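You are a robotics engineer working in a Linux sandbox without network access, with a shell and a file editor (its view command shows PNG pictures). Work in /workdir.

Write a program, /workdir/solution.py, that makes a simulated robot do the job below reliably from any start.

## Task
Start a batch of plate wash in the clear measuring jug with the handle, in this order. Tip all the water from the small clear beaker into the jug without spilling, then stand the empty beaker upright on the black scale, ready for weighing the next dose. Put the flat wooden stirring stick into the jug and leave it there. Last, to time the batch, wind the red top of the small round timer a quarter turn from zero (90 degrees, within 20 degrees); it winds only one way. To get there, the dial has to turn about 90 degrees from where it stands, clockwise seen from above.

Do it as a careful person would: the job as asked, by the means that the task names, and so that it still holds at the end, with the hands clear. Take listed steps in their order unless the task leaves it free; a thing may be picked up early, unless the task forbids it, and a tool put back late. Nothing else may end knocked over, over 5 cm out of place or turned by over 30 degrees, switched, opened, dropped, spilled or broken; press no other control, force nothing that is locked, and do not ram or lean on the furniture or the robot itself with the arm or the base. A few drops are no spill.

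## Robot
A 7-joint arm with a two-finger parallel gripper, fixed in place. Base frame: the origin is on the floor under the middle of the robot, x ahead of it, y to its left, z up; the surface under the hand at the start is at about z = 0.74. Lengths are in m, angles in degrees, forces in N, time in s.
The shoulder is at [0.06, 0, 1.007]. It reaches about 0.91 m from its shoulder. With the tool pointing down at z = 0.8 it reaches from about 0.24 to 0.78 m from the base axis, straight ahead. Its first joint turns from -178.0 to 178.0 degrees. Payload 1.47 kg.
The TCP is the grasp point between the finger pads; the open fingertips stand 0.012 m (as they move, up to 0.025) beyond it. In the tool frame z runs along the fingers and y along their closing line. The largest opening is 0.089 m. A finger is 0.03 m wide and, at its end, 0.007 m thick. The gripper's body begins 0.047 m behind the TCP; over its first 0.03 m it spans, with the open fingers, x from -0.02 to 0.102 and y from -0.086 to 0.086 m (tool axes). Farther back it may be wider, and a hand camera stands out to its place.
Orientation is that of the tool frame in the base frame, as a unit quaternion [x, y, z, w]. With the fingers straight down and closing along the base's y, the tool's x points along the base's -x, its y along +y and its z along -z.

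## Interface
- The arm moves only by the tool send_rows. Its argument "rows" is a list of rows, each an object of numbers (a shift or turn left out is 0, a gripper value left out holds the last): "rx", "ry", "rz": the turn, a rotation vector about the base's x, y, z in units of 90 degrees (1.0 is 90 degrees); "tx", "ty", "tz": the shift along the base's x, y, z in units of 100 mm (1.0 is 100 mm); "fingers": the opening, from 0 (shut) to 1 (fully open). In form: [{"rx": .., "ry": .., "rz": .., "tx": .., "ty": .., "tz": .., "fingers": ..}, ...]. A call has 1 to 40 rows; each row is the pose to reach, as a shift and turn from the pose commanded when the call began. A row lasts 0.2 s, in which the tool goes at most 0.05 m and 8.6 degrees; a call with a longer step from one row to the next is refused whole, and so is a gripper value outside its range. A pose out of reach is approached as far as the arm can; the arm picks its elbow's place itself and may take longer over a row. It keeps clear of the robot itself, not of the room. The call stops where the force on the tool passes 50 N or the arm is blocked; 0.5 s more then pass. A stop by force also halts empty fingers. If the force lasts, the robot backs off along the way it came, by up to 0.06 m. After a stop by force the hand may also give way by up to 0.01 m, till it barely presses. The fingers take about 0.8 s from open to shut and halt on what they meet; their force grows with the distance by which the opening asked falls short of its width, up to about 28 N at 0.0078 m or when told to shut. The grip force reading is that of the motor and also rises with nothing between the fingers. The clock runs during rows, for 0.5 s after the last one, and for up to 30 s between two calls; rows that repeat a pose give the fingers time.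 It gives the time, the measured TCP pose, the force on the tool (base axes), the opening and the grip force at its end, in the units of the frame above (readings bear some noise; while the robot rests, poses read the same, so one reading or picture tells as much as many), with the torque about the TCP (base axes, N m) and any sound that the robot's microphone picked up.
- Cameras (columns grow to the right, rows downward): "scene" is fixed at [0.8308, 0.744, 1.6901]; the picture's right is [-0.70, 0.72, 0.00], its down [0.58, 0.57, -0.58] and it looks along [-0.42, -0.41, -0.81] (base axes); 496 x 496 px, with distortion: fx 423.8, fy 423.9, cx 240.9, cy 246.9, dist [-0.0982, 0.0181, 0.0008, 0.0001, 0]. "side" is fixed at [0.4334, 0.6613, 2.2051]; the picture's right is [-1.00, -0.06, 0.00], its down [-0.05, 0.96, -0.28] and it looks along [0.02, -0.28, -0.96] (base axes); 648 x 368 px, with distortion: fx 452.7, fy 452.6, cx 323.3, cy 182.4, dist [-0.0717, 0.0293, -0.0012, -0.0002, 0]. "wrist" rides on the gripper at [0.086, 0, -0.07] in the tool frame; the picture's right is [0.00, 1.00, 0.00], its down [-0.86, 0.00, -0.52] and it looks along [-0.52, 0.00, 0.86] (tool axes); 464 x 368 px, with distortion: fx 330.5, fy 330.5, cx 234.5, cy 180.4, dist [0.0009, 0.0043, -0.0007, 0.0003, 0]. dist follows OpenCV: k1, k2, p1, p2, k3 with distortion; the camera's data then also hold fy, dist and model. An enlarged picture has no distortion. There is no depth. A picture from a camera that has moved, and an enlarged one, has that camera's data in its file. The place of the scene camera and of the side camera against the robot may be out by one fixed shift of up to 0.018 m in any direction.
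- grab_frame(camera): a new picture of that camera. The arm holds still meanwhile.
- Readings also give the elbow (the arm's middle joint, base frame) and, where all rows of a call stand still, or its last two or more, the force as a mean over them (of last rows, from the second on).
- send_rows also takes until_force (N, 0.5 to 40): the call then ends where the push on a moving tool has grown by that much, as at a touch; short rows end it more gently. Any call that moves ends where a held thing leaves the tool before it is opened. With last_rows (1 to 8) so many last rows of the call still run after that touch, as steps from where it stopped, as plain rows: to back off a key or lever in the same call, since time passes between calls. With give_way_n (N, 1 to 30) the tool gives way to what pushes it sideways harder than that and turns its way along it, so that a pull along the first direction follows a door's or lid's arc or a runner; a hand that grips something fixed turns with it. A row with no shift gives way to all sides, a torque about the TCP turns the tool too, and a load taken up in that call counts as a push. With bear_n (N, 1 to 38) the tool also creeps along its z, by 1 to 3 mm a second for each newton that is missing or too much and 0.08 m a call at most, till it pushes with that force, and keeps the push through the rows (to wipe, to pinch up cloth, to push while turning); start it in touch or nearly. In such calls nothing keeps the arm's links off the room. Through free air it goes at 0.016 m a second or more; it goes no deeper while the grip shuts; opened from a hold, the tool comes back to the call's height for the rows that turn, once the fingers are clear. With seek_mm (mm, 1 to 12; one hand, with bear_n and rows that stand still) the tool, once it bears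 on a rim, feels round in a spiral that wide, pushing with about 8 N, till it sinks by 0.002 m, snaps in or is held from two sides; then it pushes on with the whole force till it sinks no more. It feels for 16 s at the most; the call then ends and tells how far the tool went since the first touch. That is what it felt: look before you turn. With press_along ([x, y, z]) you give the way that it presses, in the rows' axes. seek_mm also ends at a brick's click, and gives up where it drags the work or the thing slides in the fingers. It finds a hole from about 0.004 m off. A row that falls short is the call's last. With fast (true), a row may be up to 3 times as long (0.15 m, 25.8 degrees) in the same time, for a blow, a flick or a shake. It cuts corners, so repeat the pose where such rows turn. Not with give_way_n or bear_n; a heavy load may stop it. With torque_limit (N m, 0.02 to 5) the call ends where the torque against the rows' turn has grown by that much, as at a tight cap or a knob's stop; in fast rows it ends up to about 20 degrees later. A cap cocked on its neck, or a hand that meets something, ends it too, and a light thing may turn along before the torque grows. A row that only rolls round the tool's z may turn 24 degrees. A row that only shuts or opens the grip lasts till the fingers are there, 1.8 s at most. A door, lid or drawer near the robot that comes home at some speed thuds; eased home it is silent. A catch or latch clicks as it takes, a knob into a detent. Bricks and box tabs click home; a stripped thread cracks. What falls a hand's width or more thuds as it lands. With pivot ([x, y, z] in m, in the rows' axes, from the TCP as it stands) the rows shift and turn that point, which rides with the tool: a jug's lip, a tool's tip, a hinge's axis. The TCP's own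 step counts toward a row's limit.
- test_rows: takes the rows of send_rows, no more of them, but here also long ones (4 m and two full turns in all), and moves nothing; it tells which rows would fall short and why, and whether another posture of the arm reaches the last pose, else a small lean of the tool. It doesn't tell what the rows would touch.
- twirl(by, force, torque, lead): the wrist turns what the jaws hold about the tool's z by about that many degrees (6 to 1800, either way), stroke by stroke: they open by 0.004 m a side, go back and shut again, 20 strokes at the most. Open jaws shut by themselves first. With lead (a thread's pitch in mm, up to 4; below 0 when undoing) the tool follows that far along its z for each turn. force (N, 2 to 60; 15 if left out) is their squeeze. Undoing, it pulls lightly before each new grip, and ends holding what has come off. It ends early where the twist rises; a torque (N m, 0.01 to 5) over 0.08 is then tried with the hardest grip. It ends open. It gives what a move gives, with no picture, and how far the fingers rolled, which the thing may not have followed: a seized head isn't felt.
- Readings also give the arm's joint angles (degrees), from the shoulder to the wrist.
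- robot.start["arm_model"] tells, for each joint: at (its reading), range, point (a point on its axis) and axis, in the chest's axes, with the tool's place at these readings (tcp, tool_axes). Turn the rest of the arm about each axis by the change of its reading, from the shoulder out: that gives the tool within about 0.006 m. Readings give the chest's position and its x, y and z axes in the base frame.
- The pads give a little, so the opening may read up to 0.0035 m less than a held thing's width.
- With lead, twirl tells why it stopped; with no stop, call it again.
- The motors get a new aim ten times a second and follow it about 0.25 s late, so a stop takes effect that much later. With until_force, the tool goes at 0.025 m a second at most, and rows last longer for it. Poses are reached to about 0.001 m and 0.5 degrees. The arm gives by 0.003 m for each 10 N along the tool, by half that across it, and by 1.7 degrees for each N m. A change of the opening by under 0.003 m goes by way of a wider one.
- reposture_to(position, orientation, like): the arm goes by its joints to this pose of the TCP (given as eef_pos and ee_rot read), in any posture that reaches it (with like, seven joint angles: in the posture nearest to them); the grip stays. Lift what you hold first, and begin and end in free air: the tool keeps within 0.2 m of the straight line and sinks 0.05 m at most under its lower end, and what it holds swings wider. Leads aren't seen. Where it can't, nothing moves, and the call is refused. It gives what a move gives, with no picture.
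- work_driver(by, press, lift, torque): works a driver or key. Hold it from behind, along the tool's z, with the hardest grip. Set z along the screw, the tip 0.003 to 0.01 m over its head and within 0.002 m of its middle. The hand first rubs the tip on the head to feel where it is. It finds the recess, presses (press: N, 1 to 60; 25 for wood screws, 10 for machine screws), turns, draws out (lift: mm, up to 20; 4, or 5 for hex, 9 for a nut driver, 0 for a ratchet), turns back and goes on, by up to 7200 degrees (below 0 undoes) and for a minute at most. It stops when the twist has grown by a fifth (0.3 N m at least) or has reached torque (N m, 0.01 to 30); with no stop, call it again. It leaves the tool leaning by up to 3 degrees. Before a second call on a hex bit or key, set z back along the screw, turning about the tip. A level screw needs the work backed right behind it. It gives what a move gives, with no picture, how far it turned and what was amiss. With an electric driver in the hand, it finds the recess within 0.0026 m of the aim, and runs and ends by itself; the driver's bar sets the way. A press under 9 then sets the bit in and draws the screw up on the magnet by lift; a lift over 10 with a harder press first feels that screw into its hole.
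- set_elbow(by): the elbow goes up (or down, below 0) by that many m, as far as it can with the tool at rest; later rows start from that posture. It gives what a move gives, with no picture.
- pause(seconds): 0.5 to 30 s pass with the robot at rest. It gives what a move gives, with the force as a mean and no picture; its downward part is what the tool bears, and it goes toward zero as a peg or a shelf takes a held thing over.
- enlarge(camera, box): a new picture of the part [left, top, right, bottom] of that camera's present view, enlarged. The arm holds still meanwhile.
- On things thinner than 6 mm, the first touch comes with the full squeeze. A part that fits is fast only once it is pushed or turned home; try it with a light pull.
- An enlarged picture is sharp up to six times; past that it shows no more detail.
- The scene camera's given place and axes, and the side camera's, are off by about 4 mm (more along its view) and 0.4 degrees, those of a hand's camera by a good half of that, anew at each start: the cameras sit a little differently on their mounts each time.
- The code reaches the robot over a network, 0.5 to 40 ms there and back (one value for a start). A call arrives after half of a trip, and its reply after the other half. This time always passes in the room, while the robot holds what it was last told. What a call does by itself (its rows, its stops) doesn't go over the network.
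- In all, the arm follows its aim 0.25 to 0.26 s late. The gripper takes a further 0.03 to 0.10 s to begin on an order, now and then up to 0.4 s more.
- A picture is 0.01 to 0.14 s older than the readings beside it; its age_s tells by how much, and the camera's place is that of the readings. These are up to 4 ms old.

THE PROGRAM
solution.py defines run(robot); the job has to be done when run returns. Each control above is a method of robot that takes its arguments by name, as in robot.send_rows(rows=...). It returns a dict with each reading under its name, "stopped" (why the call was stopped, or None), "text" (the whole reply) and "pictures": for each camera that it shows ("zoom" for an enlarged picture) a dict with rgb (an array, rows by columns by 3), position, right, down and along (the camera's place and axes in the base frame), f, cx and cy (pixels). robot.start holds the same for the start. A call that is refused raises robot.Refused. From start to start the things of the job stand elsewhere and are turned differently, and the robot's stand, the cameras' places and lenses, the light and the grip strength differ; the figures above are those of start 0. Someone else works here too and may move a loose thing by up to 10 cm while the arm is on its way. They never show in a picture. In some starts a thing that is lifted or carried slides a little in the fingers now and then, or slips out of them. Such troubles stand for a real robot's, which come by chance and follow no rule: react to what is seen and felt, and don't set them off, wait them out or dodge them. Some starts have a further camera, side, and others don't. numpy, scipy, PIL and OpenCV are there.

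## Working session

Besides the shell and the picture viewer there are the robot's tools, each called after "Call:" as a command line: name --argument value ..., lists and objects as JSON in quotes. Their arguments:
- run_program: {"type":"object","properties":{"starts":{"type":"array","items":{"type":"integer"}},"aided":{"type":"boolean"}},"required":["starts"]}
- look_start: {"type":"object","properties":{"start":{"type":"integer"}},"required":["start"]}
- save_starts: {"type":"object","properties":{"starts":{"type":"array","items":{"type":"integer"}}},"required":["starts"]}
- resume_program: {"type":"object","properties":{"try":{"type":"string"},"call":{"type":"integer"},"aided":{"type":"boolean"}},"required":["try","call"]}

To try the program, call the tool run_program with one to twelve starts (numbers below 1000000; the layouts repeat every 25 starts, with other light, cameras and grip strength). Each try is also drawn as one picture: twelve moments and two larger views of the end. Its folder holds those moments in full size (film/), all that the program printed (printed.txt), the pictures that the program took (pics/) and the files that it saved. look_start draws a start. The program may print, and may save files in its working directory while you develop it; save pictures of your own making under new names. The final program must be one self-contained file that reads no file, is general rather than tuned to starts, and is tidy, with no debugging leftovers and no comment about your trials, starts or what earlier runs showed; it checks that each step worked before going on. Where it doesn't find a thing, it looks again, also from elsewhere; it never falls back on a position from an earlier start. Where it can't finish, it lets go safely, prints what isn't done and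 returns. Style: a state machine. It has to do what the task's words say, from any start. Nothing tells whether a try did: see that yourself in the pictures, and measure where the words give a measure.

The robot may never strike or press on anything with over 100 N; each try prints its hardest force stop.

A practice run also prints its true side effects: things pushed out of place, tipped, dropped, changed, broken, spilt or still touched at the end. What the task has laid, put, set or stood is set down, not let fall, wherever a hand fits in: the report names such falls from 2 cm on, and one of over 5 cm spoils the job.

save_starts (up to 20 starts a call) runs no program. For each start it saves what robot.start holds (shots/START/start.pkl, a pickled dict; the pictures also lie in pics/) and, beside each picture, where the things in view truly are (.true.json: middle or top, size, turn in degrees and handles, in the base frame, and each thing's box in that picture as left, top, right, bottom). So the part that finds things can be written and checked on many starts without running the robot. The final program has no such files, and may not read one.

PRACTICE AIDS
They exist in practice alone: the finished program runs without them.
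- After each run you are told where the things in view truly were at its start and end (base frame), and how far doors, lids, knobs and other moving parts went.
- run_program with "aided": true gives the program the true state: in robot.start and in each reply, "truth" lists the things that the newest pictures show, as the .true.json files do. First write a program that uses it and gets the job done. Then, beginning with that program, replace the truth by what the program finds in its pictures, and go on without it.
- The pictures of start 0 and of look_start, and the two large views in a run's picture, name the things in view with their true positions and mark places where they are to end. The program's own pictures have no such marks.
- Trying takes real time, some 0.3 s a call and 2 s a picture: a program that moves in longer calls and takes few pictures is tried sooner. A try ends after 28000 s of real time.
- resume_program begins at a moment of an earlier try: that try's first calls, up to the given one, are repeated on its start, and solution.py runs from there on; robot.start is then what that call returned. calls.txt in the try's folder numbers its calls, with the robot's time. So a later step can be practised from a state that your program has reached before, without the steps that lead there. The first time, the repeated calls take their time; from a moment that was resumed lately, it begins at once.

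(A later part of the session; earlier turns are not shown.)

```bash
cd /workdir; mkdir -p dev; cat > dev/summ.py <<'E'
import pickle, json, glob, numpy as np
for s in range(40):
    d=pickle.load(open(f'shots/{s}/start.pkl','rb'))
    th={}
    for f in glob.glob(f'shots/{s}/pics/*.true.json'):
        for t in json.load(open(f))['things']: th[t['name']]=t
    print('==',s,d['eef_pos'],d['ee_rot'],d['joint angles'],d['chest position'],d['grip_width'],{c:p['rgb'].shape[:2] for c,p in d['pictures'].items()}, d['pictures']['scene']['position'], d['pictures']['wrist']['f'])
    if s<25 or s in(25,26):
      for n,t in th.items():
        print('    ',n,{k:v for k,v in t.items() if k not in('name','box','tilt','moves','axis','shut_open')})
E
python3 dev/summ.py
```

```text
== 0 [0.3843, 0.258, 1.2262] [0.0, 1.0, 0.0, 0.0] [37.6, -4.2, 0.8, 78.0, 0.1, 106.2, -141.5] [0.0001, 0.0, 1.0071] 0.0888 {'scene': (496, 496), 'wrist': (368, 464), 'side': (368, 648)} [0.8308 0.744  1.6901] 330.5
     lab beaker {'centre': [0.588, 0.216, 0.787], 'size': [0.075, 0.071, 0.095], 'yaw': 56.0, 'foot_top_z': [0.74, 0.835]}
     measuring jug {'centre': [0.393, 0.672, 0.812], 'size': [0.173, 0.12, 0.145], 'yaw': -179.0, 'foot_top_z': [0.74, 0.885], 'handles': [[0.313, 0.671, 0.82]]}
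     bench scale pan {'top': [0.718, 0.368, 0.758], 'size': [0.146, 0.14], 'yaw': -45.0}
     stirring stick {'centre': [0.509, 0.358, 0.742], 'size': [0.25, 0.022, 0.005], 'yaw': -136.0, 'foot_top_z': [0.74, 0.745]}
     dial {'centre': [0.647, 0.005, 0.788], 'pivot': [0.647, 0.005, 0.779], 'now': 0.0}
== 1 [0.2009, 0.3361, 1.2429] [0.0, 1.0, 0.0, 0.0] [65.7, -12.0, 1.3, 82.9, 0.3, 109.1, -113.0] [0.0001, 0.0001, 1.007] 0.0888 {'scene': (496, 496), 'wrist': (368, 464), 'side': (368, 648)} [ 0.7308 -0.5587  1.4944] 330.5
     lab beaker {'centre': [0.505, 0.009, 0.787], 'size': [0.075, 0.071, 0.095], 'yaw': 110.0, 'foot_top_z': [0.74, 0.835]}
     measuring jug {'centre': [0.723, 0.421, 0.812], 'size': [0.173, 0.12, 0.145], 'yaw': -8.0, 'foot_top_z': [0.74, 0.885], 'handles': [[0.802, 0.41, 0.82]]}
     bench scale pan {'top': [0.768, 0.02, 0.758], 'size': [0.146, 0.14], 'yaw': -90.0}
     stirring stick {'centre': [0.493, 0.238, 0.742], 'size': [0.25, 0.022, 0.005], 'yaw': 27.0, 'foot_top_z': [0.74, 0.745]}
     dial {'centre': [0.744, -0.14, 0.788], 'pivot': [0.744, -0.14, 0.779], 'now': 0.0}
== 2 [0.3908, -0.0252, 1.1834] [0.0, 1.0, 0.0, 0.0] [-86.8, -45.6, 42.8, 101.2, 31.7, 112.2, 139.3] [-0.0002, -0.0001, 1.0069] 0.0888 {'scene': (496, 496), 'wrist': (368, 464), 'side': (368, 648)} [0.7789 0.8293 1.9939] 330.5
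     lab beaker {'centre': [0.525, 0.022, 0.787], 'size': [0.075, 0.071, 0.095], 'yaw': -14.0, 'foot_top_z': [0.74, 0.835]}
     measuring jug {'centre': [0.803, 0.302, 0.812], 'size': [0.173, 0.12, 0.145], 'yaw': -43.0, 'foot_top_z': [0.74, 0.885], 'handles': [[0.862, 0.247, 0.82]]}
     bench scale pan {'top': [0.721, 0.0, 0.758], 'size': [0.146, 0.14], 'yaw': -90.0}
     stirring stick {'centre': [0.419, 0.196, 0.742], 'size': [0.25, 0.022, 0.005], 'yaw': 76.0, 'foot_top_z': [0.74, 0.745]}
     dial {'centre': [0.439, -0.28, 0.788], 'pivot': [0.439, -0.28, 0.779], 'now': 0.0}
== 3 [0.4236, -0.1859, 1.2074] [0.0, 1.0, -0.001, 0.001] [-50.1, -7.9, 20.1, 84.9, 2.8, 102.4, 150.4] [-0.0, 0.0, 1.0071] 0.0888 {'scene': (496, 496), 'wrist': (368, 464), 'side': (368, 648)} [ 0.5639 -0.6107  1.6119] 330.5
     lab beaker {'centre': [0.824, 0.142, 0.787], 'size': [0.075, 0.071, 0.095], 'yaw': 121.0, 'foot_top_z': [0.74, 0.835]}
     measuring jug {'centre': [0.69, 0.325, 0.812], 'size': [0.173, 0.12, 0.145], 'yaw': 15.0, 'foot_top_z': [0.74, 0.885], 'handles': [[0.768, 0.346, 0.82]]}
     bench scale pan {'top': [0.844, -0.05, 0.758], 'size': [0.146, 0.14], 'yaw': -90.0}
     stirring stick {'centre': [0.407, 0.068, 0.742], 'size': [0.25, 0.022, 0.005], 'yaw': -116.0, 'foot_top_z': [0.74, 0.745]}
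     dial {'centre': [0.654, 0.083, 0.788], 'pivot': [0.654, 0.083, 0.779], 'now': 0.0}
== 4 [0.3194, 0.0251, 1.1815] [0.0, 1.0, 0.0, 0.0] [61.9, -45.8, -27.2, 111.6, -20.4, 109.6, -144.9] [-0.0001, -0.0, 1.0069] 0.0888 {'scene': (496, 496), 'wrist': (368, 464), 'side': (368, 648)} [0.7272 0.731  1.4444] 330.5
     lab beaker {'centre': [0.522, 0.105, 0.787], 'size': [0.075, 0.071, 0.095], 'yaw': -166.0, 'foot_top_z': [0.74, 0.835]}
     measuring jug {'centre': [0.575, 0.281, 0.812], 'size': [0.173, 0.12, 0.145], 'yaw': 143.0, 'foot_top_z': [0.74, 0.885], 'handles': [[0.511, 0.329, 0.82]]}
     bench scale pan {'top': [0.678, -0.05, 0.758], 'size': [0.146, 0.14], 'yaw': -90.0}
     stirring stick {'centre': [0.415, -0.005, 0.742], 'size': [0.25, 0.022, 0.005], 'yaw': -73.0, 'foot_top_z': [0.74, 0.745]}
     dial {'centre': [0.446, -0.28, 0.788], 'pivot': [0.446, -0.28, 0.779], 'now': 0.0}
== 5 [0.3529, 0.1697, 1.235] [0.0, 1.0, 0.0, 0.0] [64.9, -20.1, -24.0, 89.4, -8.5, 108.9, -140.6] [-0.0, 0.0002, 1.007] 0.0889 {'scene': (496, 496), 'wrist': (368, 464), 'side': (368, 648)} [ 0.8592 -0.6526  1.8983] 330.5
     lab beaker {'centre': [0.43, 0.008, 0.787], 'size': [0.075, 0.071, 0.095], 'yaw': 98.0, 'foot_top_z': [0.74, 0.835]}
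     measuring jug {'centre': [0.603, 0.232, 0.812], 'size': [0.173, 0.12, 0.145], 'yaw': -73.0, 'foot_top_z': [0.74, 0.885], 'handles': [[0.626, 0.155, 0.82]]}
     bench scale pan {'top': [0.62, 0.0, 0.758], 'size': [0.146, 0.14], 'yaw': -90.0}
     stirring stick {'centre': [0.408, 0.298, 0.742], 'size': [0.25, 0.022, 0.005], 'yaw': 63.0, 'foot_top_z': [0.74, 0.745]}
     dial {'centre': [0.373, -0.243, 0.788], 'pivot': [0.373, -0.243, 0.779], 'now': 0.0}
== 6 [0.3892, 0.0426, 1.1858] [0.0, 1.0, 0.0, 0.0] [71.0, -35.1, -38.2, 102.1, -21.7, 105.7, -147.9] [0.0, -0.0002, 1.0071] 0.0887 {'scene': (496, 496), 'wrist': (368, 464), 'side': (368, 648)} [ 1.1286 -0.1171  1.6705] 330.5
     lab beaker {'centre': [0.496, 0.231, 0.787], 'size': [0.075, 0.071, 0.095], 'yaw': -165.0, 'foot_top_z': [0.74, 0.835]}
     measuring jug {'centre': [0.728, 0.471, 0.812], 'size': [0.173, 0.12, 0.145], 'yaw': 105.0, 'foot_top_z': [0.74, 0.885], 'handles': [[0.708, 0.549, 0.82]]}
     bench scale pan {'top': [0.818, 0.123, 0.758], 'size': [0.146, 0.14], 'yaw': -90.0}
     stirring stick {'centre': [0.498, 0.427, 0.742], 'size': [0.25, 0.022, 0.005], 'yaw': 124.0, 'foot_top_z': [0.74, 0.745]}
     dial {'centre': [0.645, -0.143, 0.788], 'pivot': [0.645, -0.143, 0.779], 'now': 0.0}
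== 7 [0.3204, -0.0093, 1.2545] [0.0, 1.0, 0.0, 0.0] [-85.9, -46.4, 31.8, 91.4, 28.4, 126.7, 135.2] [0.0, 0.0001, 1.007] 0.089 {'scene': (496, 496), 'wrist': (368, 464), 'side': (368, 648)} [0.5269 0.9824 1.5266] 330.5
     lab beaker {'centre': [0.498, 0.143, 0.787], 'size': [0.075, 0.071, 0.095], 'yaw': 80.0, 'foot_top_z': [0.74, 0.835]}
     measuring jug {'centre': [0.77, 0.462, 0.812], 'size': [0.173, 0.12, 0.145], 'yaw': 112.0, 'foot_top_z': [0.74, 0.885], 'handles': [[0.74, 0.537, 0.82]]}
     bench scale pan {'top': [0.687, 0.0, 0.758], 'size': [0.146, 0.14], 'yaw': -90.0}
     stirring stick {'centre': [0.575, 0.412, 0.742], 'size': [0.25, 0.022, 0.005], 'yaw': 85.0, 'foot_top_z': [0.74, 0.745]}
     dial {'centre': [0.392, -0.074, 0.788], 'pivot': [0.392, -0.074, 0.779], 'now': 0.0}
== 8 [0.2909, 0.294, 1.1834] [0.0, 1.0, 0.0, 0.0] [51.4, -15.8, 0.4, 97.4, 0.1, 98.5, -128.2] [-0.0, -0.0, 1.0072] 0.0888 {'scene': (496, 496), 'wrist': (368, 464), 'side': (368, 648)} [1.0292 0.398  1.7875] 330.5
     lab beaker {'centre': [0.585, 0.045, 0.787], 'size': [0.075, 0.071, 0.095], 'yaw': -120.0, 'foot_top_z': [0.74, 0.835]}
     measuring jug {'centre': [0.914, 0.202, 0.812], 'size': [0.173, 0.12, 0.145], 'yaw': 152.0, 'foot_top_z': [0.74, 0.885], 'handles': [[0.843, 0.24, 0.82]]}
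     bench scale pan {'top': [0.768, -0.109, 0.758], 'size': [0.146, 0.14], 'yaw': -90.0}
     stirring stick {'centre': [0.41, 0.31, 0.742], 'size': [0.25, 0.022, 0.005], 'yaw': -46.0, 'foot_top_z': [0.74, 0.745]}
     dial {'centre': [0.649, -0.33, 0.788], 'pivot': [0.649, -0.33, 0.779], 'now': 0.0}
== 9 [0.3693, -0.1214, 1.2149] [0.0, 1.0, 0.0, 0.0] [-35.3, -21.3, 9.5, 96.1, 3.6, 104.9, 154.6] [-0.0001, -0.0001, 1.0071] 0.0885 {'scene': (496, 496), 'wrist': (368, 464), 'side': (368, 648)} [ 0.7961 -0.4714  1.5276] 330.5
     lab beaker {'centre': [0.527, -0.026, 0.787], 'size': [0.075, 0.071, 0.095], 'yaw': 3.0, 'foot_top_z': [0.74, 0.835]}
     measuring jug {'centre': [0.67, 0.366, 0.812], 'size': [0.173, 0.12, 0.145], 'yaw': 14.0, 'foot_top_z': [0.74, 0.885], 'handles': [[0.748, 0.386, 0.82]]}
     bench scale pan {'top': [0.768, 0.118, 0.758], 'size': [0.146, 0.14], 'yaw': -90.0}
     stirring stick {'centre': [0.406, 0.311, 0.742], 'size': [0.25, 0.022, 0.005], 'yaw': -29.0, 'foot_top_z': [0.74, 0.745]}
     dial {'centre': [0.387, 0.122, 0.788], 'pivot': [0.387, 0.122, 0.779], 'now': 0.0}
== 10 [0.3038, 0.1012, 1.1891] [0.0, 1.0, 0.0, 0.0] [64.9, -40.2, -22.0, 110.2, -14.6, 107.3, -136.7] [-0.0001, 0.0, 1.0069] 0.0887 {'scene': (496, 496), 'wrist': (368, 464), 'side': (368, 648)} [-0.476   0.2631  1.5376] 330.5
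     lab beaker {'centre': [0.147, 0.488, 0.787], 'size': [0.075, 0.071, 0.095], 'yaw': 89.0, 'foot_top_z': [0.74, 0.835]}
     measuring jug {'centre': [0.28, 0.6, 0.812], 'size': [0.173, 0.12, 0.145], 'yaw': -133.0, 'foot_top_z': [0.74, 0.885], 'handles': [[0.226, 0.541, 0.82]]}
     bench scale pan {'top': [0.554, 0.532, 0.758], 'size': [0.146, 0.14], 'yaw': -45.0}
     stirring stick {'centre': [0.2, 0.763, 0.742], 'size': [0.25, 0.022, 0.005], 'yaw': -133.0, 'foot_top_z': [0.74, 0.745]}
     dial {'centre': [0.311, 0.228, 0.788], 'pivot': [0.311, 0.228, 0.779], 'now': 0.0}
     timer {'centre': [0.311, 0.228, 0.757], 'size': [0.062, 0.062, 0.034], 'yaw': -135.0, 'foot_top_z': [0.74, 0.774]}
== 11 [0.4119, 0.0972, 1.2477] [0.001, 1.0, 0.0, 0.001] [87.0, -22.1, -48.8, 80.6, -18.0, 113.2, -146.9] [-0.0001, 0.0, 1.0069] 0.0888 {'scene': (496, 496), 'wrist': (368, 464), 'side': (368, 648)} [0.6155 0.6624 1.6984] 330.5
     lab beaker {'centre': [0.384, 0.107, 0.787], 'size': [0.075, 0.071, 0.095], 'yaw': 165.0, 'foot_top_z': [0.74, 0.835]}
     measuring jug {'centre': [0.637, 0.412, 0.812], 'size': [0.173, 0.12, 0.145], 'yaw': 12.0, 'foot_top_z': [0.74, 0.885], 'handles': [[0.716, 0.428, 0.82]]}
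     bench scale pan {'top': [0.628, 0.0, 0.758], 'size': [0.146, 0.14], 'yaw': -90.0}
     stirring stick {'centre': [0.395, 0.334, 0.742], 'size': [0.25, 0.022, 0.005], 'yaw': -69.0, 'foot_top_z': [0.74, 0.745]}
     dial {'centre': [0.406, -0.063, 0.788], 'pivot': [0.406, -0.063, 0.779], 'now': 0.0}
== 12 [0.3904, -0.0321, 1.2089] [-0.001, 1.0, 0.0, 0.0] [-85.7, -40.5, 42.5, 95.4, 28.7, 113.8, 141.6] [-0.0, 0.0001, 1.0072] 0.0886 {'scene': (496, 496), 'wrist': (368, 464), 'side': (368, 648)} [0.9399 0.7222 1.6203] 330.5
     lab beaker {'centre': [0.574, 0.157, 0.787], 'size': [0.075, 0.071, 0.095], 'yaw': 85.0, 'foot_top_z': [0.74, 0.835]}
     measuring jug {'centre': [0.567, 0.607, 0.812], 'size': [0.173, 0.12, 0.145], 'yaw': -123.0, 'foot_top_z': [0.74, 0.885], 'handles': [[0.522, 0.54, 0.82]]}
     bench scale pan {'top': [0.725, 0.302, 0.758], 'size': [0.146, 0.14], 'yaw': -45.0}
     stirring stick {'centre': [0.452, 0.154, 0.742], 'size': [0.25, 0.022, 0.005], 'yaw': 43.0, 'foot_top_z': [0.74, 0.745]}
     dial {'centre': [0.702, 0.075, 0.788], 'pivot': [0.702, 0.075, 0.779], 'now': 0.0}
== 13 [0.3604, 0.29, 1.1642] [0.0, 1.0, 0.0, 0.0] [44.2, -8.8, -0.2, 93.8, 0.0, 94.9, -136.0] [-0.0, -0.0, 1.0069] 0.0889 {'scene': (496, 496), 'wrist': (368, 464), 'side': (368, 648)} [ 0.925  -0.5116  2.0132] 330.5
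     lab beaker {'centre': [0.412, 0.022, 0.787], 'size': [0.075, 0.071, 0.095], 'yaw': 48.0, 'foot_top_z': [0.74, 0.835]}
     measuring jug {'centre': [0.501, 0.408, 0.812], 'size': [0.173, 0.12, 0.145], 'yaw': 124.0, 'foot_top_z': [0.74, 0.885], 'handles': [[0.456, 0.475, 0.82]]}
     bench scale pan {'top': [0.737, 0.0, 0.758], 'size': [0.146, 0.14], 'yaw': -90.0}
     stirring stick {'centre': [0.415, 0.113, 0.742], 'size': [0.25, 0.022, 0.005], 'yaw': 173.0, 'foot_top_z': [0.74, 0.745]}
     dial {'centre': [0.601, -0.31, 0.788], 'pivot': [0.601, -0.31, 0.779], 'now': 0.0}
== 14 [0.3204, 0.0158, 1.2327] [0.001, 1.0, 0.0, 0.0] [70.8, -43.2, -29.5, 98.5, -22.6, 118.7, -142.9] [-0.0002, -0.0001, 1.007] 0.0889 {'scene': (496, 496), 'wrist': (368, 464), 'side': (368, 648)} [1.1788 0.1416 1.6657] 330.5
     lab beaker {'centre': [0.555, -0.122, 0.787], 'size': [0.075, 0.071, 0.095], 'yaw': -126.0, 'foot_top_z': [0.74, 0.835]}
     measuring jug {'centre': [0.749, 0.125, 0.812], 'size': [0.173, 0.12, 0.145], 'yaw': -10.0, 'foot_top_z': [0.74, 0.885], 'handles': [[0.829, 0.111, 0.82]]}
     bench scale pan {'top': [0.785, -0.05, 0.758], 'size': [0.146, 0.14], 'yaw': -90.0}
     stirring stick {'centre': [0.523, 0.409, 0.742], 'size': [0.25, 0.022, 0.005], 'yaw': 153.0, 'foot_top_z': [0.74, 0.745]}
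     dial {'centre': [0.432, -0.157, 0.788], 'pivot': [0.432, -0.157, 0.779], 'now': 0.0}
== 15 [0.3206, 0.0134, 1.2457] [0.001, 1.0, 0.0, 0.0] [71.5, -41.6, -29.8, 94.9, -22.5, 120.6, -143.6] [-0.0002, -0.0, 1.0071] 0.0886 {'scene': (496, 496), 'wrist': (368, 464), 'side': (368, 648)} [0.801  0.7786 1.4982] 330.5
     lab beaker {'centre': [0.44, 0.145, 0.787], 'size': [0.075, 0.071, 0.095], 'yaw': 105.0, 'foot_top_z': [0.74, 0.835]}
     measuring jug {'centre': [0.744, 0.327, 0.812], 'size': [0.173, 0.12, 0.145], 'yaw': -111.0, 'foot_top_z': [0.74, 0.885], 'handles': [[0.715, 0.252, 0.82]]}
     bench scale pan {'top': [0.818, 0.041, 0.758], 'size': [0.146, 0.14], 'yaw': -90.0}
     stirring stick {'centre': [0.465, 0.26, 0.742], 'size': [0.25, 0.022, 0.005], 'yaw': 21.0, 'foot_top_z': [0.74, 0.745]}
     dial {'centre': [0.539, -0.179, 0.788], 'pivot': [0.539, -0.179, 0.779], 'now': 0.0}
== 16 [0.3451, 0.1851, 1.2515] [0.0, 1.0, 0.0, 0.0] [59.9, -16.9, -19.2, 84.5, -5.9, 111.3, -140.7] [0.0001, 0.0002, 1.0068] 0.0887 {'scene': (496, 496), 'wrist': (368, 464), 'side': (368, 648)} [ 0.4581 -0.5751  1.4497] 330.5
     lab beaker {'centre': [0.382, 0.075, 0.787], 'size': [0.075, 0.071, 0.095], 'yaw': -126.0, 'foot_top_z': [0.74, 0.835]}
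     measuring jug {'centre': [0.642, 0.271, 0.812], 'size': [0.173, 0.12, 0.145], 'yaw': 83.0, 'foot_top_z': [0.74, 0.885], 'handles': [[0.651, 0.35, 0.82]]}
     bench scale pan {'top': [0.613, 0.05, 0.758], 'size': [0.146, 0.14], 'yaw': -90.0}
     stirring stick {'centre': [0.372, 0.306, 0.742], 'size': [0.25, 0.022, 0.005], 'yaw': 63.0, 'foot_top_z': [0.74, 0.745]}
     dial {'centre': [0.399, -0.085, 0.788], 'pivot': [0.399, -0.085, 0.779], 'now': 0.0}
== 17 [0.3041, 0.1008, 1.1598] [0.0, 1.0, 0.0, 0.0] [60.0, -41.7, -20.4, 116.9, -13.7, 102.6, -138.6] [-0.0, -0.0003, 1.0069] 0.0888 {'scene': (496, 496), 'wrist': (368, 464), 'side': (368, 648)} [ 0.7272 -0.3869  1.461 ] 330.5
     lab beaker {'centre': [0.58, 0.3, 0.787], 'size': [0.075, 0.071, 0.095], 'yaw': 59.0, 'foot_top_z': [0.74, 0.835]}
     measuring jug {'centre': [0.496, 0.696, 0.812], 'size': [0.173, 0.12, 0.145], 'yaw': 172.0, 'foot_top_z': [0.74, 0.885], 'handles': [[0.416, 0.707, 0.82]]}
     bench scale pan {'top': [0.746, 0.463, 0.758], 'size': [0.146, 0.14], 'yaw': -45.0}
     stirring stick {'centre': [0.236, 0.393, 0.742], 'size': [0.25, 0.022, 0.005], 'yaw': 116.0, 'foot_top_z': [0.74, 0.745]}
     dial {'centre': [0.827, 0.287, 0.788], 'pivot': [0.827, 0.287, 0.779], 'now': 0.0}
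== 18 [0.2299, 0.3724, 1.1955] [0.0, 1.0, 0.0, 0.0] [65.3, -8.1, 0.1, 87.8, 0.0, 100.4, -114.5] [-0.0003, 0.0001, 1.007] 0.0885 {'scene': (496, 496), 'wrist': (368, 464), 'side': (368, 648)} [0.6297 0.6906 1.5929] 330.5
     lab beaker {'centre': [0.435, 0.281, 0.787], 'size': [0.075, 0.071, 0.095], 'yaw': -152.0, 'foot_top_z': [0.74, 0.835]}
     measuring jug {'centre': [0.682, 0.341, 0.812], 'size': [0.173, 0.12, 0.145], 'yaw': 13.0, 'foot_top_z': [0.74, 0.885], 'handles': [[0.76, 0.36, 0.82]]}
     bench scale pan {'top': [0.618, 0.0, 0.758], 'size': [0.146, 0.14], 'yaw': -90.0}
     stirring stick {'centre': [0.34, 0.27, 0.742], 'size': [0.25, 0.022, 0.005], 'yaw': -90.0, 'foot_top_z': [0.74, 0.745]}
     dial {'centre': [0.481, -0.199, 0.788], 'pivot': [0.481, -0.199, 0.779], 'now': 0.0}
== 19 [0.2612, 0.382, 1.2388] [0.0, 1.0, 0.0, 0.0] [54.9, 1.1, 7.6, 69.5, -0.2, 109.3, -117.6] [0.0, -0.0, 1.007] 0.0887 {'scene': (496, 496), 'wrist': (368, 464), 'side': (368, 648)} [ 0.5215 -0.7192  1.464 ] 330.5
     lab beaker {'centre': [0.392, 0.079, 0.787], 'size': [0.075, 0.071, 0.095], 'yaw': 12.0, 'foot_top_z': [0.74, 0.835]}
     measuring jug {'centre': [0.916, 0.26, 0.812], 'size': [0.173, 0.12, 0.145], 'yaw': 72.0, 'foot_top_z': [0.74, 0.885], 'handles': [[0.941, 0.336, 0.82]]}
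     bench scale pan {'top': [0.827, 0.0, 0.758], 'size': [0.146, 0.14], 'yaw': -90.0}
     stirring stick {'centre': [0.543, 0.499, 0.742], 'size': [0.25, 0.022, 0.005], 'yaw': -10.0, 'foot_top_z': [0.74, 0.745]}
     dial {'centre': [0.507, -0.254, 0.788], 'pivot': [0.507, -0.254, 0.779], 'now': 0.0}
== 20 [0.2759, 0.2778, 1.2598] [0.0, 1.0, 0.0, 0.0] [42.6, -12.5, 7.3, 79.9, 1.7, 112.4, -129.6] [-0.0, 0.0002, 1.007] 0.0886 {'scene': (496, 496), 'wrist': (368, 464), 'side': (368, 648)} [ 0.2812 -0.4034  1.5823] 330.5
     lab beaker {'centre': [0.587, 0.161, 0.787], 'size': [0.075, 0.071, 0.095], 'yaw': -71.0, 'foot_top_z': [0.74, 0.835]}
     measuring jug {'centre': [0.401, 0.619, 0.812], 'size': [0.173, 0.12, 0.145], 'yaw': -13.0, 'foot_top_z': [0.74, 0.885], 'handles': [[0.48, 0.601, 0.82]]}
     bench scale pan {'top': [0.678, 0.408, 0.758], 'size': [0.146, 0.14], 'yaw': -45.0}
     stirring stick {'centre': [0.359, 0.453, 0.742], 'size': [0.25, 0.022, 0.005], 'yaw': 132.0, 'foot_top_z': [0.74, 0.745]}
     dial {'centre': [0.364, 0.165, 0.788], 'pivot': [0.364, 0.165, 0.779], 'now': 0.0}
== 21 [0.3732, 0.0058, 1.1874] [0.0, 1.0, 0.0, 0.0] [76.7, -44.6, -38.9, 103.3, -28.3, 111.6, -144.4] [0.0001, -0.0001, 1.0072] 0.089 {'scene': (496, 496), 'wrist': (368, 464), 'side': (368, 648)} [0.291  0.6193 1.7313] 330.5
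     lab beaker {'centre': [0.44, 0.059, 0.787], 'size': [0.075, 0.071, 0.095], 'yaw': 47.0, 'foot_top_z': [0.74, 0.835]}
     measuring jug {'centre': [0.787, 0.435, 0.812], 'size': [0.173, 0.12, 0.145], 'yaw': -9.0, 'foot_top_z': [0.74, 0.885], 'handles': [[0.866, 0.423, 0.82]]}
     bench scale pan {'top': [0.829, 0.0, 0.758], 'size': [0.146, 0.14], 'yaw': -90.0}
     stirring stick {'centre': [0.421, 0.233, 0.742], 'size': [0.25, 0.022, 0.005], 'yaw': -56.0, 'foot_top_z': [0.74, 0.745]}
     dial {'centre': [0.592, -0.295, 0.788], 'pivot': [0.592, -0.295, 0.779], 'now': 0.0}
== 22 [0.4008, 0.2313, 1.2215] [0.0, 1.0, 0.0, 0.0] [37.0, -5.2, -2.5, 80.0, -0.2, 105.2, -145.6] [0.0001, 0.0001, 1.007] 0.0884 {'scene': (496, 496), 'wrist': (368, 464), 'side': (368, 648)} [0.5547 0.7756 1.6931] 330.5
     lab beaker {'centre': [0.635, 0.208, 0.787], 'size': [0.075, 0.071, 0.095], 'yaw': -171.0, 'foot_top_z': [0.74, 0.835]}
     measuring jug {'centre': [0.757, 0.398, 0.812], 'size': [0.173, 0.12, 0.145], 'yaw': 69.0, 'foot_top_z': [0.74, 0.885], 'handles': [[0.786, 0.473, 0.82]]}
     bench scale pan {'top': [0.818, 0.04, 0.758], 'size': [0.146, 0.14], 'yaw': -90.0}
     stirring stick {'centre': [0.492, 0.171, 0.742], 'size': [0.25, 0.022, 0.005], 'yaw': -127.0, 'foot_top_z': [0.74, 0.745]}
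     dial {'centre': [0.435, -0.081, 0.788], 'pivot': [0.435, -0.081, 0.779], 'now': 0.0}
== 23 [0.3657, 0.0895, 1.1707] [0.0, 1.0, 0.0, 0.0] [71.1, -35.8, -33.1, 107.7, -19.1, 102.8, -141.1] [0.0002, 0.0001, 1.0071] 0.0889 {'scene': (496, 496), 'wrist': (368, 464), 'side': (368, 648)} [0.8186 0.5887 1.6733] 330.5
     lab beaker {'centre': [0.555, 0.072, 0.787], 'size': [0.075, 0.071, 0.095], 'yaw': -81.0, 'foot_top_z': [0.74, 0.835]}
     measuring jug {'centre': [0.603, 0.355, 0.812], 'size': [0.173, 0.12, 0.145], 'yaw': -49.0, 'foot_top_z': [0.74, 0.885], 'handles': [[0.656, 0.295, 0.82]]}
     bench scale pan {'top': [0.768, 0.072, 0.758], 'size': [0.146, 0.14], 'yaw': -90.0}
     stirring stick {'centre': [0.468, 0.182, 0.742], 'size': [0.25, 0.022, 0.005], 'yaw': 11.0, 'foot_top_z': [0.74, 0.745]}
     dial {'centre': [0.592, -0.125, 0.788], 'pivot': [0.592, -0.125, 0.779], 'now': 0.0}
== 24 [0.3047, 0.0988, 1.1969] [0.0, 1.0, 0.0, 0.0] [64.1, -39.3, -21.8, 108.3, -14.3, 108.3, -137.6] [-0.0002, -0.0001, 1.007] 0.0891 {'scene': (496, 496), 'wrist': (368, 464), 'side': (368, 648)} [ 1.0924 -0.01    1.6942] 330.5
     lab beaker {'centre': [0.466, 0.073, 0.787], 'size': [0.075, 0.071, 0.095], 'yaw': -149.0, 'foot_top_z': [0.74, 0.835]}
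     measuring jug {'centre': [0.602, 0.359, 0.812], 'size': [0.173, 0.12, 0.145], 'yaw': 173.0, 'foot_top_z': [0.74, 0.885], 'handles': [[0.522, 0.369, 0.82]]}
     bench scale pan {'top': [0.749, -0.05, 0.758], 'size': [0.146, 0.14], 'yaw': -90.0}
     stirring stick {'centre': [0.659, 0.214, 0.742], 'size': [0.25, 0.022, 0.005], 'yaw': -165.0, 'foot_top_z': [0.74, 0.745]}
     dial {'centre': [0.476, -0.08, 0.788], 'pivot': [0.476, -0.08, 0.779], 'now': 0.0}
== 25 [0.0753, 0.363, 1.238] [0.0, 1.0, 0.0, 0.0] [86.3, -12.8, 1.0, 84.6, 0.2, 108.2, -92.7] [0.0001, 0.0, 1.007] 0.0887 {'scene': (496, 496), 'wrist': (368, 464), 'side': (368, 648)} [ 0.9985 -0.1475  1.5126] 330.5
     lab beaker {'centre': [0.588, 0.216, 0.787], 'size': [0.075, 0.071, 0.095], 'yaw': 56.0, 'foot_top_z': [0.74, 0.835]}
     measuring jug {'centre': [0.393, 0.672, 0.812], 'size': [0.173, 0.12, 0.145], 'yaw': -179.0, 'foot_top_z': [0.74, 0.885], 'handles': [[0.313, 0.671, 0.82]]}
     bench scale pan {'top': [0.718, 0.369, 0.758], 'size': [0.146, 0.14], 'yaw': -45.0}
     stirring stick {'centre': [0.509, 0.358, 0.742], 'size': [0.25, 0.022, 0.005], 'yaw': -136.0, 'foot_top_z': [0.74, 0.745]}
     dial {'centre': [0.647, 0.005, 0.788], 'pivot': [0.647, 0.005, 0.779], 'now': 0.0}
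== 26 [0.3812, -0.2116, 1.1697] [0.0, 1.0, 0.0, 0.0] [-38.3, -14.8, 3.9, 98.8, 1.0, 96.0, 145.6] [0.0, 0.0001, 1.0071] 0.089 {'scene': (496, 496), 'wrist': (368, 464), 'side': (368, 648)} [0.311  0.7581 1.5666] 330.5
     lab beaker {'centre': [0.505, 0.009, 0.787], 'size': [0.075, 0.071, 0.095], 'yaw': 111.0, 'foot_top_z': [0.74, 0.835]}
     measuring jug {'centre': [0.722, 0.421, 0.812], 'size': [0.173, 0.12, 0.145], 'yaw': -8.0, 'foot_top_z': [0.74, 0.885], 'handles': [[0.802, 0.41, 0.82]]}
     bench scale pan {'top': [0.768, 0.02, 0.758], 'size': [0.146, 0.14], 'yaw': -90.0}
     stirring stick {'centre': [0.493, 0.238, 0.742], 'size': [0.25, 0.022, 0.005], 'yaw': 27.0, 'foot_top_z': [0.74, 0.745]}
     dial {'centre': [0.744, -0.14, 0.788], 'pivot': [0.744, -0.14, 0.779], 'now': 0.0}
== 27 [0.3879, 0.0531, 1.1637] [0.0, 1.0, 0.0, 0.0] [68.9, -35.7, -37.0, 107.2, -21.1, 101.9, -147.0] [-0.0, -0.0001, 1.007] 0.0889 {'scene': (496, 496), 'wrist': (368, 464), 'side': (368, 648)} [0.022  0.5551 1.5926] 330.5
== 28 [0.3044, 0.0999, 1.1675] [0.0, 1.0, 0.0, 0.0] [64.7, -42.3, -22.5, 115.1, -15.4, 104.4, -136.2] [0.0001, 0.0002, 1.0071] 0.0889 {'scene': (496, 496), 'wrist': (368, 464), 'side': (368, 648)} [0.7369 0.8064 1.6647] 330.5
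== 29 [0.3812, -0.1977, 1.2411] [0.0, 1.0, 0.0, 0.0] [-39.1, -9.9, 6.2, 81.1, 1.1, 108.7, 147.4] [-0.0001, 0.0, 1.0069] 0.0885 {'scene': (496, 496), 'wrist': (368, 464), 'side': (368, 648)} [0.6282 0.5144 1.7052] 330.5
== 30 [0.3646, -0.143, 1.2455] [0.0, 1.0, 0.0, 0.0] [-34.9, -17.1, 7.0, 87.0, 2.2, 110.0, 152.5] [0.0, 0.0, 1.0071] 0.0888 {'scene': (496, 496), 'wrist': (368, 464), 'side': (368, 648)} [ 0.9604 -0.4722  1.4308] 330.5
== 31 [0.3525, 0.1704, 1.2474] [0.0, 1.0, 0.0, 0.0] [69.8, -19.3, -27.3, 85.8, -9.4, 111.2, -139.6] [-0.0001, 0.0001, 1.0071] 0.0886 {'scene': (496, 496), 'wrist': (368, 464), 'side': (368, 648)} [0.9158 1.0213 1.8714] 330.5
== 32 [0.3855, 0.2766, 1.1877] [0.0, 1.0, 0.0, 0.0] [40.3, -5.3, 0.0, 86.1, 0.0, 99.2, -139.6] [0.0001, 0.0001, 1.0069] 0.0886 {'scene': (496, 496), 'wrist': (368, 464), 'side': (368, 648)} [0.8516 0.8802 1.555 ] 330.5
== 33 [0.3662, 0.2856, 1.1703] [0.0, 1.0, 0.0, 0.0] [41.8, -8.2, 1.0, 92.3, 0.1, 96.0, -137.1] [0.0001, -0.0, 1.007] 0.0889 {'scene': (496, 496), 'wrist': (368, 464), 'side': (368, 648)} [ 0.5674 -0.7119  1.6253] 330.5
== 34 [0.2893, 0.264, 1.2202] [0.0, 1.0, 0.0, 0.0] [48.3, -17.2, 0.6, 92.0, 0.2, 105.2, -131.1] [-0.0, 0.0001, 1.007] 0.089 {'scene': (496, 496), 'wrist': (368, 464), 'side': (368, 648)} [0.6692 0.6563 1.7132] 330.5
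== 35 [0.1447, 0.335, 1.2426] [0.0, 1.0, 0.0, 0.0] [75.4, -15.6, 0.3, 86.4, 0.1, 109.2, -104.3] [0.0001, -0.0, 1.007] 0.0889 {'scene': (496, 496), 'wrist': (368, 464), 'side': (368, 648)} [0.822  0.59   1.7105] 330.5
== 36 [0.2973, 0.2455, 1.2188] [0.0, 1.0, 0.0, 0.0] [45.2, -18.8, 0.6, 93.7, 0.2, 105.2, -134.2] [-0.0, -0.0001, 1.0071] 0.0888 {'scene': (496, 496), 'wrist': (368, 464), 'side': (368, 648)} [ 0.4749 -0.5811  1.436 ] 330.5
== 37 [0.3765, 0.1092, 1.1613] [0.0, 1.0, 0.0, 0.0] [85.5, -38.6, -40.0, 107.0, -24.3, 103.2, -133.7] [0.0001, 0.0, 1.0071] 0.0886 {'scene': (496, 496), 'wrist': (368, 464), 'side': (368, 648)} [1.0807 0.1705 1.656 ] 330.5
== 38 [0.3869, -0.1199, 1.2355] [0.0, 1.0, 0.0, 0.0] [-115.3, -41.8, 46.9, 84.8, 34.8, 121.5, 123.1] [-0.0002, 0.0003, 1.0071] 0.0887 {'scene': (496, 496), 'wrist': (368, 464), 'side': (368, 648)} [1.275  0.0887 1.4359] 330.5
== 39 [0.2582, 0.2942, 1.2347] [0.0, 1.0, 0.0, 0.0] [54.0, -14.8, 1.5, 87.1, 0.4, 107.7, -124.4] [0.0001, -0.0, 1.007] 0.0887 {'scene': (496, 496), 'wrist': (368, 464), 'side': (368, 648)} [ 0.5996 -0.5429  1.627 ] 330.5
```

```bash
cd /workdir; cat > dev/mont.py <<'E'
import pickle, sys, numpy as np, cv2
def mont(ims, cols, labels=None):
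    h=max(i.shape[0] for i in ims); w=max(i.shape[1] for i in ims)
    rows=(len(ims)+cols-1)//cols
    out=np.zeros((rows*h,cols*w,3),np.uint8)
    for k,i in enumerate(ims):
        r,c=divmod(k,cols); out[r*h:r*h+i.shape[0],c*w:c*w+i.shape[1]]=i
        if labels: cv2.putText(out,str(labels[k]),(c*w+4,r*h+18),0,0.6,(255,255,0),2)
    return out
def save(p,im): cv2.imwrite(p,im[:,:,::-1])
if __name__=='__main__':
    cam=sys.argv[1]; ss=range(int(sys.argv[2]),int(sys.argv[3]))
    ims=[pickle.load(open(f'shots/{s}/start.pkl','rb'))['pictures'][cam]['rgb'] for s in ss]
    save(sys.argv[4],mont(ims,4,list(ss)))
E
python3 dev/mont.py scene 1 13 dev/m1.png; python3 dev/mont.py scene 13 25 dev/m2.png; python3 dev/mont.py wrist 1 13 dev/m3.png
```

```text
(no output)
```

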